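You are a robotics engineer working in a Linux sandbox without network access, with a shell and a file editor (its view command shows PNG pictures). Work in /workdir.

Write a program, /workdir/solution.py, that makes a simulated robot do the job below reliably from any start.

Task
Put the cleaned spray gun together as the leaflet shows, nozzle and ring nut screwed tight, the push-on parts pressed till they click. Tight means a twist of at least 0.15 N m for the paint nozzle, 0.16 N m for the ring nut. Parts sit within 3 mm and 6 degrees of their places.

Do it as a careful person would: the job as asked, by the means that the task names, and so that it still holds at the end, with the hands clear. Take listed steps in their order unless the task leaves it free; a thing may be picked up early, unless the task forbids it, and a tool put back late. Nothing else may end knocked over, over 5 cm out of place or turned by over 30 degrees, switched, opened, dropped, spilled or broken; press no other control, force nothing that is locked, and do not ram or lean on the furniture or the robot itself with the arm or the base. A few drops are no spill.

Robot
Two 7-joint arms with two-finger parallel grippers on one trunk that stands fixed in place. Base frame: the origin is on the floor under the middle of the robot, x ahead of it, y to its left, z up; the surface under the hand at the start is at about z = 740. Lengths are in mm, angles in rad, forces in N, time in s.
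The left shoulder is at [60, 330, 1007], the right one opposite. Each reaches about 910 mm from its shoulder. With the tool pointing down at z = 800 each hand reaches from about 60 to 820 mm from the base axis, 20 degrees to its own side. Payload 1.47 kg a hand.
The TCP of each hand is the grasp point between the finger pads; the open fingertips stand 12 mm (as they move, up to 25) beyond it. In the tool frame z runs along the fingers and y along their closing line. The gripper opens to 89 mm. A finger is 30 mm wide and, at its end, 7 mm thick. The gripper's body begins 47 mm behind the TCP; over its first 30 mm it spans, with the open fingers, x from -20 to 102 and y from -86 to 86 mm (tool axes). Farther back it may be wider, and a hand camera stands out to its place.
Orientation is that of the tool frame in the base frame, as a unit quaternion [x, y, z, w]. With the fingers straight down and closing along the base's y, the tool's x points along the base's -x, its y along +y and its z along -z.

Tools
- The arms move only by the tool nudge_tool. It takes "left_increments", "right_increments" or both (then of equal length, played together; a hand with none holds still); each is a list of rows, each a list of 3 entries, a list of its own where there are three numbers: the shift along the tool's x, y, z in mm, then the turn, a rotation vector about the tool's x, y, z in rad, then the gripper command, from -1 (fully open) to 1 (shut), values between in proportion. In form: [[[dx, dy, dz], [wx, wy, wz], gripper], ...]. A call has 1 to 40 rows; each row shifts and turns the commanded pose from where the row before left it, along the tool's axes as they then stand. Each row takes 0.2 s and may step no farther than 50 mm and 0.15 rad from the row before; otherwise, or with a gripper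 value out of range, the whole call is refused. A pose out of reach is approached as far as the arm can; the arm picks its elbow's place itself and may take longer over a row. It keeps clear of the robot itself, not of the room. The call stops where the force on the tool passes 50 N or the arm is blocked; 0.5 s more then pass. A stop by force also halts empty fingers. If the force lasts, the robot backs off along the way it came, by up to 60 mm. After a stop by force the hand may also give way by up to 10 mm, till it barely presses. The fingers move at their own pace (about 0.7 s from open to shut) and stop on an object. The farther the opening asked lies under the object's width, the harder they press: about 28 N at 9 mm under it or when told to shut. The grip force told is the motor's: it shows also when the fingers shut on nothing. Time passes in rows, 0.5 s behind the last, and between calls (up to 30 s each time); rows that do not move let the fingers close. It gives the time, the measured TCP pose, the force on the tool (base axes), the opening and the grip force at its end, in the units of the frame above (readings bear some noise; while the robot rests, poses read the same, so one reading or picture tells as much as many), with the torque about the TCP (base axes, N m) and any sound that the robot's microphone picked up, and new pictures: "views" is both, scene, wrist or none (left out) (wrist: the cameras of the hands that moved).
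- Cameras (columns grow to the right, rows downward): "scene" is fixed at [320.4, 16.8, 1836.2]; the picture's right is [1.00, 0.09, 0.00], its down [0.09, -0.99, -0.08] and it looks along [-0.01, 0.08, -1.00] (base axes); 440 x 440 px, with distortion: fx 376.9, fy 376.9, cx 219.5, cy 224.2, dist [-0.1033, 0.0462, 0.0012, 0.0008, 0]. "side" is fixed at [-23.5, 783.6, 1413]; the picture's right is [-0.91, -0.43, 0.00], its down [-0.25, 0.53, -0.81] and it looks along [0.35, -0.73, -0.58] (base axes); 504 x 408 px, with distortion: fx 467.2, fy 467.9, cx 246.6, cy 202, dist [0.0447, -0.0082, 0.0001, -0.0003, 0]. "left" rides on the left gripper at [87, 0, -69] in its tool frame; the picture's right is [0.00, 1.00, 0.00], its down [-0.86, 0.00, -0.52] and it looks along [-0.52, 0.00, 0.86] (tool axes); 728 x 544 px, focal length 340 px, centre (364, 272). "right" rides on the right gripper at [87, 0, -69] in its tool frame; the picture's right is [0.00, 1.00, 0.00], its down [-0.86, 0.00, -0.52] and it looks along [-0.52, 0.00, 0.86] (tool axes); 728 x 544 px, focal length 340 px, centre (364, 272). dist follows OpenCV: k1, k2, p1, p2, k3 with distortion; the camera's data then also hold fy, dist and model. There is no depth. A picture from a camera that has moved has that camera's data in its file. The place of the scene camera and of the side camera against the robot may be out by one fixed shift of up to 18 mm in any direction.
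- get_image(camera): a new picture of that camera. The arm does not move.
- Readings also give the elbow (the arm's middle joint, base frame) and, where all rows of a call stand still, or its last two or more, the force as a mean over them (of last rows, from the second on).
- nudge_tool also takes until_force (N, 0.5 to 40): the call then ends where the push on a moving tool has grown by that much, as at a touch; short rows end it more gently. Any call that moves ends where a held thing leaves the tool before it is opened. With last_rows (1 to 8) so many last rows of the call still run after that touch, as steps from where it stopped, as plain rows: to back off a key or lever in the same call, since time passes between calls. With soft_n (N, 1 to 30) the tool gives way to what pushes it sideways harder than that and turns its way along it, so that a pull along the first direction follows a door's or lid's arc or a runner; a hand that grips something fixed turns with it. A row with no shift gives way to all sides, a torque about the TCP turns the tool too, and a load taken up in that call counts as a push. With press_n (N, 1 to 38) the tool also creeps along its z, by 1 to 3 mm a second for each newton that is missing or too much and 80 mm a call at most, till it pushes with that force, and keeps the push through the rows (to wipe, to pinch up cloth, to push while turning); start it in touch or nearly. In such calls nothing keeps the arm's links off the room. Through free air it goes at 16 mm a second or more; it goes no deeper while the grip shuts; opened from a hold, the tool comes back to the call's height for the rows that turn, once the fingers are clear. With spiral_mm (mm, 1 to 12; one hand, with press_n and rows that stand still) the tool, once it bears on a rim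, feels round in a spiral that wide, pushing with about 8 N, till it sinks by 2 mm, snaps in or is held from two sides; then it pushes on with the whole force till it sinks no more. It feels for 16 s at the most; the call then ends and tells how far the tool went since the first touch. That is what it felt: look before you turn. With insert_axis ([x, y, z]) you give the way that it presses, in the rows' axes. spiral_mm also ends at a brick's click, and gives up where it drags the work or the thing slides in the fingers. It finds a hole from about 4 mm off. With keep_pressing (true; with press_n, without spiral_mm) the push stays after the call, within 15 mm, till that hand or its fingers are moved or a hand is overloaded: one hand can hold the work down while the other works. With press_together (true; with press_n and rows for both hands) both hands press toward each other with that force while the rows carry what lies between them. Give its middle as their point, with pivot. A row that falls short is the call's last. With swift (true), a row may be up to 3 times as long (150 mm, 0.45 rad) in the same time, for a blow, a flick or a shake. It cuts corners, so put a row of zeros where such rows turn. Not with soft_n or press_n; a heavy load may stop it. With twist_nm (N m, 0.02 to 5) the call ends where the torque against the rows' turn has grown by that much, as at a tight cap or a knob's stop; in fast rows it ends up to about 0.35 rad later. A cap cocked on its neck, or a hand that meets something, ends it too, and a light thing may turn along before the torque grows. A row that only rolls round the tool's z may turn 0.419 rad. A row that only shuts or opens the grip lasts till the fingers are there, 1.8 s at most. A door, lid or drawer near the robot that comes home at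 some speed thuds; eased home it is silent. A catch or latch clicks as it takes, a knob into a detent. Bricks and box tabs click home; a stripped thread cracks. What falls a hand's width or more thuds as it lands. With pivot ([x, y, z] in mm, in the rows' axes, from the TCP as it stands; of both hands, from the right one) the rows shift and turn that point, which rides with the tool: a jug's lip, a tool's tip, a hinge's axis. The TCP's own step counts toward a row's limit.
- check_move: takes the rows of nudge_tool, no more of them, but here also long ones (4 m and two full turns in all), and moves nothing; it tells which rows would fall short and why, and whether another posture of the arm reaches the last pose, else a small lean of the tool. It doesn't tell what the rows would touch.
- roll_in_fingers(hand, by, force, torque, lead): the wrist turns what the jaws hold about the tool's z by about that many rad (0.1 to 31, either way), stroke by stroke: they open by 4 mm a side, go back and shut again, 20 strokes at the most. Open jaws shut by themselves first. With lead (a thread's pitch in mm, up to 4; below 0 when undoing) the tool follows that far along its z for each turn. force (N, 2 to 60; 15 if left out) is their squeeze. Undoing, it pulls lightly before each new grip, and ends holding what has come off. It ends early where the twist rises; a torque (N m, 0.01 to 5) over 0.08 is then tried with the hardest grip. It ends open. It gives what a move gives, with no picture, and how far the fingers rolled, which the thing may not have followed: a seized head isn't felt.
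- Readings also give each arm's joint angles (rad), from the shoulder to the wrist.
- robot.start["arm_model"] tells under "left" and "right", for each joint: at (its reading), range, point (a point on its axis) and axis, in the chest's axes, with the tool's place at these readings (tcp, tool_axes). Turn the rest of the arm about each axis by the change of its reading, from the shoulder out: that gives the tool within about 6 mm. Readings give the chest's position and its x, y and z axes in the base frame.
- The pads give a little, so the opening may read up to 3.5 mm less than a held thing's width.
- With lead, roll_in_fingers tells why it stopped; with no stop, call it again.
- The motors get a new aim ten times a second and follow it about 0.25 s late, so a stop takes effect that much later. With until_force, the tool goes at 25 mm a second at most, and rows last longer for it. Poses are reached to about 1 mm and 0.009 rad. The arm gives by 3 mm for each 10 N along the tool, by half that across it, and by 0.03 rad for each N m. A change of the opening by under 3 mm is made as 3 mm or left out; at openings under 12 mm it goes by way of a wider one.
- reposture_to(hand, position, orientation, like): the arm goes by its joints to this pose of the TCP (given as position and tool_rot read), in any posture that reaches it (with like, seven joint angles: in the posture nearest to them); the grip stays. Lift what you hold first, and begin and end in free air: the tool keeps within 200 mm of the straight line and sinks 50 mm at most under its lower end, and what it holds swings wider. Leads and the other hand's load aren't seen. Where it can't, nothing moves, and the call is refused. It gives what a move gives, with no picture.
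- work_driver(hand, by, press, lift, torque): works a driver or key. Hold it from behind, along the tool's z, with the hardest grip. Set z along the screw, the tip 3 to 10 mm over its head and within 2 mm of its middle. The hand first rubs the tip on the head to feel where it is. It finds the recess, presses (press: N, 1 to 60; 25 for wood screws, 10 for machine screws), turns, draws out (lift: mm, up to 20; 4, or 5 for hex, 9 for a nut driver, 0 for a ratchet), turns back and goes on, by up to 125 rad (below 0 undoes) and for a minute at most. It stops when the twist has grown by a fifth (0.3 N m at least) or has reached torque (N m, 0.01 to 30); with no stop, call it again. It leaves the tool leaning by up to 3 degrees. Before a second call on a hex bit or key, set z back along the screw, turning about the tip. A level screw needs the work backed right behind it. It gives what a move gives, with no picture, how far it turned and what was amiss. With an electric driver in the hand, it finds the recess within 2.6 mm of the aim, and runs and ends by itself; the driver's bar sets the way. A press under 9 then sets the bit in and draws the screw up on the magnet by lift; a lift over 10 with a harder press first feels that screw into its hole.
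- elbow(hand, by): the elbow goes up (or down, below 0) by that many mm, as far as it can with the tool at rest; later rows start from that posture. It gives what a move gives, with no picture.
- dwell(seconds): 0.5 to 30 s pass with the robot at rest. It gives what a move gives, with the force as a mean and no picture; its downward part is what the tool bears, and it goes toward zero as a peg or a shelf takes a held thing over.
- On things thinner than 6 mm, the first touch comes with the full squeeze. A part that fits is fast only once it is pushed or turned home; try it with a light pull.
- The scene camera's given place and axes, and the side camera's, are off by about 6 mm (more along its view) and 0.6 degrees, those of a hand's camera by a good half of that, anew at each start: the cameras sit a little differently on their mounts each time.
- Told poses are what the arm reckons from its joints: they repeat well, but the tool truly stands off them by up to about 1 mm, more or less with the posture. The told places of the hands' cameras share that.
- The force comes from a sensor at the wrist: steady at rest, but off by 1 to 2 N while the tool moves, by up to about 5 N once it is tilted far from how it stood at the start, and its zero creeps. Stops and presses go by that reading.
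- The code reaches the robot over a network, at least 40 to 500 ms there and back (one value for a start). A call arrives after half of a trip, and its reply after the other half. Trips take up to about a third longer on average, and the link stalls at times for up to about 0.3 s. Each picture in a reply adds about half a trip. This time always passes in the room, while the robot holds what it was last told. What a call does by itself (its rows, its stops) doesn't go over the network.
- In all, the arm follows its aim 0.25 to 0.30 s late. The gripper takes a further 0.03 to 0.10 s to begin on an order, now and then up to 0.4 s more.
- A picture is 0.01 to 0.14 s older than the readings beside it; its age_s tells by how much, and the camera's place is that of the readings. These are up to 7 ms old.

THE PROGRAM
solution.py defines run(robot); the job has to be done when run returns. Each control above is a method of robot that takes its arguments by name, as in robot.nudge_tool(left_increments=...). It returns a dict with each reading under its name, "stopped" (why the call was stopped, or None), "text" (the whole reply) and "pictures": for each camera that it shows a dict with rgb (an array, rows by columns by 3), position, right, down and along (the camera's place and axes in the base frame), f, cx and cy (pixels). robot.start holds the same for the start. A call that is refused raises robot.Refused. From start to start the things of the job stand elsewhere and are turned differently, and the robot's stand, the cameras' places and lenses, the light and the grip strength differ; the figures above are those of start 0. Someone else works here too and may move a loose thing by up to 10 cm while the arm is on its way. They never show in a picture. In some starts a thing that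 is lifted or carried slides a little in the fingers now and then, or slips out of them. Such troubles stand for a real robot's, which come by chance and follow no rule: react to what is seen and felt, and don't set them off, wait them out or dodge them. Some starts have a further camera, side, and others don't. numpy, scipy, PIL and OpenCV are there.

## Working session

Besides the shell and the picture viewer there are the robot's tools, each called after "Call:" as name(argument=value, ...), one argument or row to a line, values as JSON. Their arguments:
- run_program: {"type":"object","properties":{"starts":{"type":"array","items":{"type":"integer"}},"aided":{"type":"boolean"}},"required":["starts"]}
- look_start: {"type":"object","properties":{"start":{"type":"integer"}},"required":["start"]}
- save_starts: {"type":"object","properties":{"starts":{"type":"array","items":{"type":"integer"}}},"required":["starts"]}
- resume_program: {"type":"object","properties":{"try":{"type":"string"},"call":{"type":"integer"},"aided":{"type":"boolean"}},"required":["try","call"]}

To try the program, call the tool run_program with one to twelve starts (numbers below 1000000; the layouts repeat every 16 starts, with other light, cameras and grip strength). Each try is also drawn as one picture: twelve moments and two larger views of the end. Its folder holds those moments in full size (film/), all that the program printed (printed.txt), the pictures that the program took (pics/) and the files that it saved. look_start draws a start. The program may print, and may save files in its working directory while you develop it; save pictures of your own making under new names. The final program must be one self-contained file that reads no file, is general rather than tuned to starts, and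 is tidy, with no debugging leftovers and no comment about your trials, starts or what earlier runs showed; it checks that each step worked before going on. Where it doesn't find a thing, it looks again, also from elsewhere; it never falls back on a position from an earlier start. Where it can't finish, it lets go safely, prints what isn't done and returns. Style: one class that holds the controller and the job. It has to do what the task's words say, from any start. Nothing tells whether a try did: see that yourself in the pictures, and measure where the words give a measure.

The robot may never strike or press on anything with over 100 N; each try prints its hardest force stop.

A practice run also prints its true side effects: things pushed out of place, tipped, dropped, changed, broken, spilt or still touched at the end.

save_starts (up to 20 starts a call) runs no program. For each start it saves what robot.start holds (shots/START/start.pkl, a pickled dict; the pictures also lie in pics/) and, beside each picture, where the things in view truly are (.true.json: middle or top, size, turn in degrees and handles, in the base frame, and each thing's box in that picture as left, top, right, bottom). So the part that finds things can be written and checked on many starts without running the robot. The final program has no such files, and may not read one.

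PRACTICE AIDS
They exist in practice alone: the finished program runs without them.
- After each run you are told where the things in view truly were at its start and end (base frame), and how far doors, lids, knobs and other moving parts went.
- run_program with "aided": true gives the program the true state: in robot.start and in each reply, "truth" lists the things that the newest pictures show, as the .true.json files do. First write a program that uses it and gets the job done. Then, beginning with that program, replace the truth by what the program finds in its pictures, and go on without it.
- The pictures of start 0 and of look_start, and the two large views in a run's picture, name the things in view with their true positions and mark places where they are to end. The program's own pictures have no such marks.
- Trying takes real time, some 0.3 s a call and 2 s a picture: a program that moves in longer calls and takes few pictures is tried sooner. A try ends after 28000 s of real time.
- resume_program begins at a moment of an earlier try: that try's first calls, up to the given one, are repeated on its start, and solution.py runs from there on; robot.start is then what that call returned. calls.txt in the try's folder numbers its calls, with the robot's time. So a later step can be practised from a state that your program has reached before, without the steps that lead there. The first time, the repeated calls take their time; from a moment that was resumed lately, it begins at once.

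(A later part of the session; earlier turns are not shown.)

```bash
cd /workdir && sed -n 1,560p solution.py
```

```text
"""Puts the spray gun together in the order of its leaflet.

The hand cameras find the gun and the parts by fitting their outlines to the pictures. Each part is taken in a
hold from which it can be put on, is watched on its way, is led in by touch, is pressed till it clicks or screwed
till it is tight, and is then checked in its seat. A part that has been moved or has fallen is looked for anew.
Lengths are in mm; poses are 4 x 4 matrices in the base frame unless another frame is named.
"""
import heapq
from contextlib import suppress
from functools import lru_cache
from itertools import combinations, islice, product
from typing import NamedTuple

import cv2
import numpy as np
from scipy.ndimage import gaussian_filter, maximum_filter
from scipy.optimize import least_squares
from scipy.spatial.transform import Rotation

inv = np.linalg.inv
norm = np.linalg.norm
radians = np.radians
UP = np.array([0.0, 0.0, 1.0])
HANDS = ("left", "right")
OPEN = 88.8
HOVER = 60.0        # how far short of a grasp the hand stops to look
RETREAT = 45.0      # how far it draws back from a part
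HIGH = 970.0        # a height of the TCP at which it clears the gun
LOOKING = 0.54      # the lean at which its camera looks straight down
STEPS = 30          # the most steps that one part is given


# ---------------------------------------------------------------- poses

def frame(position=(0, 0, 0), turn=(0, 0, 0)):
    """A 4 x 4 pose from a position and a rotation vector."""
    pose = np.eye(4)
    pose[:3, :3] = Rotation.from_rotvec(np.array(turn, float)).as_matrix()
    pose[:3, 3] = position
    return pose


def apply(pose, points):
    return np.asarray(points, float) @ pose[:3, :3].T + pose[:3, 3]


def turn_of(pose):
    return Rotation.from_matrix(pose[:3, :3]).as_rotvec()


def shifted(pose, by):
    return frame(by) @ pose


def backed(tool, by):
    return tool @ frame((0, 0, -by))


def raised(pose, height):
    return shifted(pose, max(height - pose[2, 3], 0) * UP)


def circle(count):
    """Level directions all round."""
    a = np.linspace(0, 2 * np.pi, count, endpoint=False)
    return np.stack([np.cos(a), np.sin(a), 0 * a], 1)


def wrap(angle, period=2 * np.pi):
    return (angle + period / 2) % period - period / 2


def angle_between(a, b):
    return np.arctan2(norm(np.cross(a, b)), np.dot(a, b))


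def swing(a, b):
    """The shortest rotation vector that takes direction a to direction b."""
    axis = np.cross(a, b)
    if norm(axis) < 1e-9:
        return np.array([angle_between(a, b), 0.0, 0.0])
    return axis / norm(axis) * angle_between(a, b)


def onto(pose, goal):
    """The smallest motion that puts a pose's origin and z axis on those of the goal."""
    return frame(goal[:3, 3], swing(pose[:3, 2], goal[:3, 2])) @ frame(-pose[:3, 3])


def pointing_down(position, azimuth, lean=0.0):
    """A tool pose with the camera on the side of the azimuth; a positive lean raises the camera."""
    return frame(position, (0, 0, azimuth)) @ frame(turn=(np.pi, 0, 0)) @ frame(turn=(0, lean, 0))


def lean_and_azimuth(tool):
    lean = swing(-UP, tool[:3, 2])
    side = (frame(turn=-lean) @ tool)[:3, 0]
    return lean, np.arctan2(side[1], side[0])


# ---------------------------------------------------------------- solids
# A shape is a list of solids, each (kind, pose, figures).

def turned(*profile, at=np.eye(4)):
    """A solid of revolution; its (radius, height) corners run out along the foot and up the outside."""
    return "turned", at, np.array(profile, float)


def block(low, high, at=np.eye(4)):
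    return "block", at, np.sort(np.array([low, high], float), 0)


def rod(radius, low, high, at=np.eye(4)):
    return turned((0, low), (radius, low), (radius, high), (0, high), at=at)


def placed(shape, pose):
    return [(kind, pose @ at, figures) for kind, at, figures in shape]


def turned_edges(profile, eye, step):
    """Corner circles and side contours: points, tangents, outward offsets and whether they bound the view."""
    runs = np.roll(profile, -1, 0) - profile
    normals = np.stack([runs[:, 1], -runs[:, 0]], 1) / norm(runs, axis=1)[:, None]
    for (r, z), run, normal, before in zip(profile, runs, normals, np.roll(normals, 1, 0)):
        if r > 0:
            radial = circle(int(2 * np.pi * r / step) + 4)
            points = r * radial + z * UP
            faces = [n[0] * radial + n[1] * UP for n in (normal, before)]
            facing = [((eye - points) * face).sum(1) for face in faces]
            yield points, np.cross(UP, radial), faces[0] + faces[1], facing[0] * facing[1] < 0
        count = int(norm(run) / step)
        if run[1] > 0 and count:
            grazing = (r - normal[1] * (eye[2] - z) / normal[0]) / max(norm(eye[:2]), 1e-6)
            for side in (-1, 1) if abs(grazing) < 1 else ():
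                a = np.arctan2(eye[1], eye[0]) + side * np.arccos(grazing)
                plane = np.array([[np.cos(a), np.sin(a), 0], UP])
                along = (np.arange(count)[:, None] + 0.5) / count
                yield (((r, z) + along * run) @ plane, np.tile(run @ plane / norm(run), (count, 1)),
                       np.tile(normal @ plane, (count, 1)), np.ones(count, bool))


def block_edges(corners, eye, step):
    axes = np.eye(3)
    for i, j, k in ((0, 1, 2), (1, 2, 0), (2, 0, 1)):
        count = int(np.ptp(corners[:, i]) / step)
        for a, b in ((0, 0), (0, 1), (1, 0), (1, 1)):
            points = np.outer(np.linspace(*corners[:, i], count + 2)[1:-1], axes[i])
            points += corners[a, j] * axes[j] + corners[b, k] * axes[k]
            faces = (2 * a - 1) * axes[j], (2 * b - 1) * axes[k]
            yield (points, np.tile(axes[i], (count, 1)), np.tile(faces[0] + faces[1], (count, 1)),
                   ((eye - points) @ faces[0]) * ((eye - points) @ faces[1]) < 0)


def hidden(shape, points, eye):
    """Which of the points the shape hides from the eye."""
    hit = np.zeros(len(points), bool)
    for kind, at, figures in shape:
        start = (points - at[:3, 3]) @ at[:3, :3]
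        ray = (eye - points) @ at[:3, :3]
        with np.errstate(all="ignore"):
            t = (bounds(kind, figures)[:, None] - start) / ray
            enter, leave = t.min(0).max(1), t.max(0).min(1)
            boxed = (leave > np.maximum(enter, 0)) & (enter < 1)
            if kind == "block" or not boxed.any():
                hit |= boxed
                continue
            a, b, c = [(p[:, :2] * q[:, :2]).sum(1) for p, q in ((ray, ray), (ray, start), (start, start))]
            for (r0, z0), (r1, z1) in zip(figures, np.roll(figures, -1, 0)):
                if z0 == z1:
                    t = (z0 - start[:, 2]) / ray[:, 2]
                    radius = np.sqrt(a * t * t + 2 * b * t + c)
                    hit |= (t > 0) & (t < 1) & ((radius - r0) * (radius - r1) < 0)
                elif r0 or r1:
                    slope = (r1 - r0) / (z1 - z0)
                    u, v = r0 + slope * (start[:, 2] - z0), slope * ray[:, 2]
                    root = np.sqrt((b - u * v) ** 2 - (a - v * v) * (c - u * u))
                    for t in (u * v - b + np.array([-root, root])) / (a - v * v):
                        z = start[:, 2] + t * ray[:, 2]
                        hit |= (t > 0) & (t < 1) & ((z - z0) * (z - z1) < 0)
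    return hit


def edges(shape, eye, step):
    """The shape's edges as seen from the eye: points, tangents and whether they are contours."""
    found = []
    for kind, at, figures in shape:
        local_eye = (eye - at[:3, 3]) @ at[:3, :3]
        for points, tangents, outward, contour in (turned_edges if kind == "turned" else block_edges)(
                figures, local_eye, step):
            found.append((apply(at, points), tangents @ at[:3, :3].T, outward @ at[:3, :3].T, contour))
    points, tangents, outward, contour = map(np.concatenate, zip(*found))
    seen = ~hidden(shape, points + 0.1 * outward, eye)
    return points[seen], tangents[seen], contour[seen]


def bounds(kind, figures):
    if kind == "block":
        return figures
    radius = figures[:, 0].max()
    return np.array([[-radius, -radius, figures[:, 1].min()], [radius, radius, figures[:, 1].max()]])


def packed(shape):
    """A shape as arrays for quick distances: axes, middles, half sizes, roundness and half extents."""
    limits = np.array([bounds(kind, figures) for kind, _, figures in shape])
    poses = np.array([at for _, at, _ in shape])
    axes, halves = poses[:, :3, :3], (limits[:, 1] - limits[:, 0]) / 2
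    return (axes, np.einsum("nij,nj->ni", axes, limits.mean(1)) + poses[:, :3, 3], halves,
            [kind == "turned" for kind, _, _ in shape], np.einsum("nij,nj->ni", abs(axes), halves))


def distances(solids, points, limit):
    """How near each point comes to packed solids, up to a limit; turned ones count as full cylinders."""
    axes, middles, halves, rounded, extents = solids
    points = np.ascontiguousarray(points.T)
    low, high = points.min(1, initial=np.inf) - limit, points.max(1, initial=-np.inf) + limit
    nearest = np.full(points.shape[1], float(limit))
    for i in np.flatnonzero(((middles + extents > low) & (middles - extents < high)).all(1)):
        gaps = abs(axes[i].T @ (points - middles[i][:, None]))
        if rounded[i]:
            gaps[1] = np.sqrt(gaps[0] ** 2 + gaps[1] ** 2)
        gaps = (gaps - halves[i][:, None])[int(rounded[i]):]
        nearest = np.minimum(nearest, np.sqrt((np.maximum(gaps, 0) ** 2).sum(0)) + np.minimum(gaps.max(0), 0))
    return nearest


def hull(shape, margin=0.0):
    """The shape, grown by a margin, with each turned solid as a stack of full cylinders."""
    solids = []
    for kind, at, figures in shape:
        if kind == "block":
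            solids.append(block(figures[0] - margin, figures[1] + margin, at))
        else:
            solids += [rod(max(r0, r1) + margin, z0 - margin, z1 + margin, at)
                       for (r0, z0), (r1, z1) in zip(figures, figures[1:]) if z1 > z0]
    return solids


def surface(shape, step):
    """Points all over the shape's outside."""
    found = []
    for kind, at, figures in shape:
        low, high = bounds(kind, figures)
        axes = [np.linspace(a, b, int(np.ceil((b - a) / step)) + 1) for a, b in zip(low, high)]
        points = np.stack(np.meshgrid(*axes), -1).reshape(-1, 3)
        points = points[((points == low) | (points == high)).any(1)]
        if kind == "turned":
            points[:, :2] *= (high[0] / np.maximum(norm(points[:, :2], axis=1), high[0]))[:, None]
        found.append(apply(at, points))
    return np.vstack(found)


# ---------------------------------------------------------------- the hand

def fingertip(width):
    """How far the fingertips stand beyond the TCP; they swing on links of 55 mm."""
    return np.sqrt(55.0 ** 2 - (width / 2 - 8.9) ** 2) - 30.0


def fingers(width, margin=0.0):
    """Pads, their backs and the links, in the tool frame."""
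    tip, pad = fingertip(width), width / 2
    blocks = [((-15, pad, tip - 46), (15, pad + 8, tip)), ((-13, pad, tip - 46), (13, pad + 15, tip - 9)),
              ((-16, pad - 6, -50), (16, pad + 24, tip - 40)), ((-8, pad, -80), (8, 0.75 * pad + 56, tip - 58))]
    return [block(np.subtract(low, margin), np.add(high, margin), frame(turn=(0, 0, side)))
            for low, high in blocks for side in (0, np.pi)]


MOUNT = frame((86.75, 0, -69.45), (0, -0.5435, 0)) @ frame(turn=(0, 0, np.pi / 2))
HAND = [block((-23, -54, -75), (38, 54, -47)), block((-38, -52, -175), (40, 52, -75)),
        block((-58, -18, -124), (-30, 18, -79)), block((40, -6, -128), (90, 6, -92)),
        block((-14, -14, -28), (14, 14, 0), frame((87, 0, -69), (0, -0.543, 0))),
        rod(58, -250, -165), rod(125, -300, -195)]


@lru_cache(None)
def hand_points(width):
    """Points on the fingers, their links, the gripper's body and the wrist, each with a margin for its coarseness."""
    return ((surface(fingers(width)[:4], 6), 0), (surface(fingers(width)[4:], 8), 1),
            (surface(HAND[:5], 11), 2), (surface(HAND[5:], 30), 5))


def clearance(solids, tools, width, limit=8.0):
    """How near the hand comes to packed solids at any of the poses, up to a limit."""
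    for tool in tools:
        for points, margin in hand_points(round(width)):
            limit = min(limit, distances(solids, apply(tool, points), limit + margin).min() - margin)
            if limit < 0:
                return limit
    return limit


def fingertip_edges(width):
    """Points along the edges of the finger ends, dense enough for the smallest posts."""
    tip = fingertip(width)
    rim = [(x, tip) for x in np.linspace(-15, 15, 16)] + [(x, tip - z) for x in (-15, 15) for z in range(2, 16, 2)]
    return np.array([(x, side * (width / 2 + y), z) for x, z in rim for y in (0, 4, 8) for side in (-1, 1)])


# ---------------------------------------------------------------- the gun, its bench and its parts
# Gun frame: on the table under the barrel, z up the barrel, y from the grip to the filter housing.

TABLE_HEIGHT = 740.0
CUP_AXIS = frame((0, 0, 100), (np.pi / 2, 0, 0))
GUN = [
    turned((0, 24), (20.6, 24), (20.6, 125), (11, 125), (11, 134.4), (10.4, 135), (7.6, 135), (7.6, 106), (0, 106)),
    turned((0, 47), (17, 47), (17, 75), (14.6, 75), (14.6, 84.2), (13.1, 84.2), (13.1, 48), (0, 48),
           at=frame((0, 60, 0))),
    turned((0, 52.5), (11.9, 52.5), (11.9, 69.8), (4, 69.8), (4, 78.8), (3.1, 79.7), (0, 79.7), at=frame((-56, 0, 0))),
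    turned((0, 18), (11, 18), (11, 61.8), (29, 61.8), (32, 65), (32, 71.9), (19.9, 71.9), (19.9, 84), (6.5, 84),
           (5.3, 82.8), (5.3, 70), (0, 70), at=CUP_AXIS),
] + [rod(3.4, 15, 15.5, frame((x, y, 0))) for x in (-33, 33) for y in (-138, 88)]
HANDLE = frame((0, 0, 49.5), (0.16, 0, 0))
GUN_REST = [block((-45, -150, 0), (45, 100, 15)), block((-50, -8, 50), (-19, 8, 68)),
            block((-10, 19, 36), (10, 46, 51)), block((-13.5, -131, -14), (13.5, -19, 14), HANDLE),
            block((-8, -96, 0), (8, -19, 5), frame((0, 0, 70), (0.17, 0, 0))),
            rod(8, 131, 151, HANDLE @ frame(turn=(np.pi / 2, 0, 0))), rod(24, 15, 24),
            rod(17, 30, 47, frame((0, 60, 0)))]
MATS = [block((-185, 115, 0), (120, 320, 6)), block((-180, -335, 0), (95, -205, 6))]
HOLDERS = [block((-165, 190, 0), (-135, 220, 33)), rod(4, 0, 24, frame((-150, 140, 0))),
           rod(13.5, 0, 15, frame((-150, 280, 0))), block((13, -286.3, 0), (83, -268.3, 26))] + [
    block((x + left, y - half, 0), (x + right, y + half, top - sunk))
    for x, places, inner, half, top in ((-60, (-235, -305), 5.8, 4, 23), (-144, (-263, -280), 11.4, 2, 24.5))
    for y in places for left, right, sunk in ((-inner - 4, -inner, 0), (-inner, inner, inner), (inner, inner + 4, 0))]
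SCREWS = [rod(6, 0, 7, frame((x, y, 0))) for xs, ys in (((-177, 112), (123, 312)), ((-172, 87), (-327, -213)))
          for x in xs for y in ys]
NEIGHBOURS = [block((-180, 455, 0), (85, 545, 8)), block((-3, 462, 0), (73, 538, 75)),
              block((-96, 469, 0), (-34, 531, 37)), block((-164, 481, 0), (-126, 519, 31)),
              block((-190, 595, 0), (90, 900, 20)), block((-190, 685, 0), (90, 900, 200)),
              block((0, 490, 0), (100, 950, 330), frame((140, 0, 0), (0, radians(30), 0))),
              block((200, 490, 0), (350, 950, 100))]
TABLE = [block((-230, -400, -50), (450, 950, 0))]
LEAFLET = [block((0, -210, 0), (3, 210, 302), frame((0, 0, 2), (0, radians(30), 0)))]
LEAFLET_ROOM = [block((-4, -215, 0), (60, 215, 306), frame(turn=(0, radians(30), 0))),
                block((-5, -215, 0), (198, 215, 3))]


class Part(NamedTuple):
    """A part stands on z = 0 of its own frame, with the end that goes on first at the bottom."""
    shape: list
    seat: np.ndarray    # its pose in the gun frame
    lead: float         # how far over the seat it is clear of the gun,
    guided: float       # and how far over it it may be let go
    width: float        # the diameter that is gripped,
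    zone: tuple         # and the heights between which it has it
    ledge: tuple        # the height that the fingers must stay over, and how far to each side of the axis
    short: float = 0.0  # how far over the seat the fingers meet the gun


PARTS = {
    "fan knob": Part(
        [turned((4.3, 0), (11.9, 0), (11.9, 14.3), (9.6, 16.8), (0, 16.8), (0, 11), (4.3, 11))],
        frame((-56, 0, 70)), lead=10, guided=6, width=23.7, zone=(1, 14), ledge=(2, 4)),
    "air filter": Part(
        [turned((0, 0.3), (11.8, 0.3), (11.8, 3), (11.8, 38.4), (11.8, 41.2), (0, 41.2))],
        frame((0, 60, 50)), lead=35, guided=20, width=23.6, zone=(1, 41), ledge=(29, 10), short=6.5),
    "filter cover": Part(
        [turned((15.3, 0), (18.95, 0), (18.95, 18.65), (17, 20.7), (0, 20.7), (0, 18), (15.3, 18))],
        frame((0, 60, 76)), lead=16, guided=5.5, width=37.9, zone=(1, 18), ledge=(3, 4)),
    "valve spring": Part(
        [turned((4.7, 0), (6.05, 0), (6.05, 35.6), (4.7, 35.6))],
        frame((0, 0, 105)), lead=30, guided=12, width=12.6, zone=(0, 36), ledge=(24, 10), short=7.5),
    "valve stem": Part(
        [turned((0, 0), (2.5, 0), (3.45, 1), (3.45, 24.2), (6.5, 24.2), (6.5, 32.7), (2.4, 32.7), (2.4, 49), (0, 51))],
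        frame((0, 0, 117)), lead=24, guided=15, width=12.8, zone=(24, 33), ledge=(24, 2)),
    "nozzle seal": Part(
        [turned((11.55, 0.9), (12.25, 0.2), (15.25, 0.2), (15.95, 0.9), (15.95, 3.05), (15.25, 3.75), (12.25, 3.75),
                (11.55, 3.05))],
        frame((0, 0, 125)), lead=10, guided=7, width=31, zone=(0.5, 3.5), ledge=(-3, 14), short=3),
    "paint nozzle": Part(
        [turned((11.7, 0), (14.9, 0), (14.9, 13.8), (11.3, 20.3), (10.6, 24.3), (5, 30.3), (5, 40.3), (2.9, 42.2),
                (0, 42.2), (0, 9), (11.7, 9))],
        frame((0, 0, 129)), lead=40, guided=5.8, width=29.4, zone=(0.5, 13.5), ledge=(-5, 14), short=3),
    "air baffle": Part(
        [turned((16.9, 0), (20.35, 0), (20.35, 11.8), (16.9, 11.8))],
        frame((0, 0, 125)), lead=46, guided=10, width=40.9, zone=(0.5, 11.5), ledge=(1.5, 5)),
    "air cap": Part(
        [turned((16, 0), (20.4, 0), (20.4, 3.9), (17.6, 3.9), (17.6, 29.9), (6, 29.9), (6, 26), (16, 26)),
         block((9.4, -3.75, 29.9), (16.2, 3.75, 41.4)), block((-16.2, -3.75, 29.9), (-9.4, 3.75, 41.4))],
        frame((0, 0, 137), (0, 0, np.pi / 2)), lead=34, guided=5, width=35.3, zone=(5, 29), ledge=(10, 11)),
    "ring nut": Part(
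        [turned((22, 0), (26.65, 0), (26.65, 28.5), (18.35, 28.5), (18.35, 25), (22, 25))],
        frame((0, 0, 116.5)), lead=63, guided=9, width=53.4, zone=(1, 25), ledge=(6, 4), short=6),
    "cup gasket": Part(
        [turned((20.8, 0.4), (28.95, 0.4), (28.95, 4.6), (20.8, 4.6))],
        CUP_AXIS @ frame((0, 0, 72)), lead=12, guided=9.2, width=4.2, zone=(0.5, 4.5), ledge=(-4.5, 14), short=7.5),
    "suction tube": Part(
        [turned((3, 0.4), (5.05, 0.4), (5.05, 13.1), (5.05, 16.8), (5.05, 99.6), (3, 99.6))],
        CUP_AXIS @ frame((0, 0, 72)), lead=12, guided=6, width=10.1, zone=(28, 58), ledge=(25, 30)),
    "tube strainer": Part(
        [turned((6.5, 0), (9.5, 0), (10.5, 1), (10.5, 12.5), (10.5, 24.1), (6.5, 28.1), (0, 28.1), (0, 12), (5.5, 12),
                (5.5, 1))],
        CUP_AXIS @ frame((0, 0, 160)), lead=12, guided=6, width=21, zone=(1, 24), ledge=(-20, 4)),
}
SPRING, SEAL, CAP = "valve spring", "nozzle seal", "air cap"
GASKET, TUBE, STRAINER = "cup gasket", "suction tube", "tube strainer"
# The opening with which the fingers bear on each part that is pressed home.
PUSH_ON = {"fan knob": 0, "filter cover": 0, SEAL: 24.5, GASKET: 46, "suction tube": 0, "tube strainer": 0}
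PITCH = {"paint nozzle": 1.0, "ring nut": 2.0}
TIGHT = 0.22        # N m, with a margin over the 0.15 and 0.16 that are asked for
SQUASHED = 16.5     # the seal's width in a firm grip
PINCH = frame((0, 2.5, fingertip(4.2) + 25), (np.pi / 2, 0, 0))    # the gasket, held by its two faces
WALL = frame((-4, 24.7, 1.8), (np.pi, 0, 0))    # where the fingers' corners take it when it lies flat
SLACK = ("air filter", SPRING, "valve stem")    # these have play in their seats
WIDE_RINGS = ("air baffle", "ring nut")    # another part may come to lie inside these
ENDS_ALIKE = ("air filter", SPRING, SEAL, "air baffle", GASKET)
COLLAR = [turned((6.5, 0), (9.5, 0), (10.5, 1), (10.5, 12.5), (5.5, 12.5), (5.5, 1))]    # the strainer's coloured end
MESH = [turned((0, 12.5), (10.5, 12.5), (10.5, 24.1), (6.5, 28.1), (0, 28.1))]
DARK_BAND = {"suction tube": 15.0, "tube strainer": 6.0}    # its height; it tells the part's two ends apart
IN_HOLDER = {"nozzle seal": frame((-150, 280, 15)), "cup gasket": frame((48, -274.8, 35), (np.pi / 2, 0, 0)),
             "suction tube": frame((-60, -220, 22.5), (np.pi / 2, 0, 0)),
             "tube strainer": frame((-144, -260, 24), (np.pi / 2, 0, 0))}
# Ranges of hue, saturation, brightness against the table's, and contrast to the surroundings.
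GREY = (-60, 300), (0, 0.35), (0, 9), (0.25, 9)
PALE = (-60, 300), (0, 0.35), (0.45, 9), (0, 9)
BRASS = (27, 58), (0.66, 1), (0.25, 9), (0, 9)
TINTS = {
    "fan knob": ((7, 29), (0.62, 1), (0.5, 9), (0, 9)),
    "filter cover": ((172, 198), (0.28, 1), (0.1, 9), (0, 9)),
    "nozzle seal": ((-12, 8), (0.58, 1), (0.3, 9), (0, 9)),
    "air baffle": ((210, 236), (0.42, 1), (0.1, 9), (0, 9)),
    "ring nut": ((-60, 300), (0, 0.4), (0, 0.55), (0, 9)),
    "cup gasket": ((100, 145), (0.4, 1), (0.1, 9), (0, 9)),
    "tube strainer": ((242, 280), (0.22, 1), (0.15, 9), (0, 9)),
    "paint nozzle": BRASS, "air cap": BRASS,
    "air filter": GREY, "valve spring": GREY, "valve stem": GREY, "suction tube": GREY,
}


def length_of(name):
    return max(bounds(kind, figures)[1, 2] for kind, _, figures in PARTS[name].shape)


def radius_of(name):
    return norm(skin(name)[:, :2], axis=1).max()


def leeway_of(name):
    """How far over its seat a part may stand before it is made fast."""
    if name in PITCH:
        return PARTS[name].guided - 1
    return PARTS[name].guided + 3 * (name == GASKET) if name in PUSH_ON else 2.5


def middle_of(name, pose):
    return apply(pose, length_of(name) / 2 * UP)


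def is_seated(name, pose, leeway):
    """Whether a pose in the frame of the seat is on it, or no more than the leeway over it."""
    x, y, height = middle_of(name, pose) - length_of(name) / 2 * UP
    tilt = np.degrees(angle_between(pose[:3, 2], UP))
    yaw = np.degrees(wrap(np.arctan2(pose[1, 0], pose[0, 0]), np.pi))
    allowed = 16 if name in (SEAL, GASKET) and leeway > 3 else 8 if name in SLACK else 5
    return -2.5 < height < leeway and np.hypot(x, y) < 2.5 and tilt < allowed and (name != CAP or abs(yaw) < 3.5)


def reversed_pose(name, pose):
    return pose @ frame(length_of(name) * UP, (np.pi, 0, 0))


@lru_cache(None)
def skin(name):
    """Points all over a part."""
    found = []
    for solid in PARTS[name].shape:
        if solid[0] == "block":
            found.append(surface([solid], 4))
            continue
        for corner, following in zip(solid[2], np.roll(solid[2], -1, 0)):
            rings = np.linspace(corner, following, int(norm(following - corner) / 4) + 1, endpoint=False)
            found += [r * circle(48) + z * UP for r, z in rings if r > 0]
    return np.vstack(found)


def lowered(name, pose, floor):
    """A part's pose, let down onto a packed floor."""
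    for _ in range(3):
        pose = shifted(pose, -distances(floor, apply(pose, skin(name)), 30).min() * UP)
    return pose


def overhang(name, pose, floor):
    """How far a part's middle is beyond all its points of contact with a packed floor, and which way."""
    points = apply(pose, skin(name))
    gaps = distances(floor, points, 30)
    ways = circle(24)
    reach = ((points - middle_of(name, pose))[gaps < gaps.min() + 1.0] @ ways.T).max(0)
    return -reach.min(), ways[reach.argmin()]


def rests(name, pose, floor):
    return overhang(name, pose, floor)[0] < 1 + 0.22 * length_of(name) * (abs(pose[2, 2]) < 0.7)


def tipped(name, pose, floor):
    """The pose that a part comes to by tipping over the edge that it stands on."""
    way = overhang(name, pose, floor)[1]
    for _ in range(14):
        middle = middle_of(name, pose)
        pose = lowered(name, frame(middle, 0.05 * np.cross(UP, way)) @ shifted(pose, -middle), floor)
        points = apply(pose, skin(name))
        if (distances(floor, points[(points - middle) @ way > 4.5], 2) < 0.5).any():
            break
    return pose


# ---------------------------------------------------------------- pictures
# A view is a dict: the picture, the camera's pose, and what may hide things in it.

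def told_pose(picture):
    axes = np.array([picture["right"], picture["down"], picture["along"]]).T
    return frame(picture["position"], Rotation.from_matrix(axes).as_rotvec())


def make_view(picture, offset, mount, correction, width):
    rgb = np.asarray(picture["rgb"], np.float32)
    soft = cv2.GaussianBlur(rgb, (0, 0), 1.0)
    gx, gy = cv2.Sobel(soft, -1, 1, 0) / 8, cv2.Sobel(soft, -1, 0, 1) / 8
    power = (gx * gx + gy * gy).sum(2)
    floor = 0.1 + 2 * np.sqrt(np.percentile(power, 25)) + 0.02 * norm(cv2.GaussianBlur(rgb, (0, 0), 2), axis=2)
    lines = np.dstack([(gx * gx - gy * gy).sum(2), 2 * (gx * gy).sum(2)]) / (np.sqrt(power) + floor)[..., None] ** 2
    told = shifted(told_pose(picture), offset)
    tool = told @ inv(mount)
    return dict(rgb=cv2.GaussianBlur(rgb, (0, 0), 0.6), lines=np.float32(lines), floor=np.float32(floor),
                told=told, pose=told @ correction, tool=tool, fingers=placed(fingers(width, 0.7), tool),
                f=picture["f"], centre=np.array([picture["cx"], picture["cy"]]) - 0.5)


def project(view, points):
    """Pixels and depths of points."""
    local = (points - view["pose"][:3, 3]) @ view["pose"][:3, :3]
    return local[..., :2] / np.maximum(local[..., 2:], 1.0) * view["f"] + view["centre"], local[..., 2]


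def sample(image, pixels):
    flat = pixels.reshape(-1, pixels.shape[-2], 2).astype(np.float32)
    values = cv2.remap(image, flat[..., 0], flat[..., 1], cv2.INTER_LINEAR, borderMode=cv2.BORDER_CONSTANT)
    return values.reshape(pixels.shape[:-1] + image.shape[2:])


def in_sight(view, points, cover=(), border=5):
    pixels, depth = project(view, points)
    size = np.array(view["rgb"].shape[1::-1])
    inside = (pixels > border).all(1) & (pixels < size - border).all(1) & (depth > 20)
    inside[inside] = ~hidden(view["fingers"] + list(cover), points[inside], view["pose"][:3, 3])
    return inside


def outline(view, shape, cover=(), spacing=2.5):
    """The visible edges of a placed shape: points, pixels, normals in the picture and weights."""
    eye = view["pose"][:3, 3]
    points, tangents, contour = edges(shape, eye, spacing * norm(shape[0][1][:3, 3] - eye) / view["f"])
    keep = in_sight(view, points, cover)
    points, tangents, contour = points[keep], tangents[keep], contour[keep]
    pixels, depth = project(view, points)
    along = (project(view, points + 0.1 * tangents)[0] - pixels) * (10 * depth / view["f"])[:, None]
    length = np.maximum(norm(along, axis=1), 1e-9)
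    normals = np.stack([along[:, 1], -along[:, 0]], 1) / length[:, None]
```

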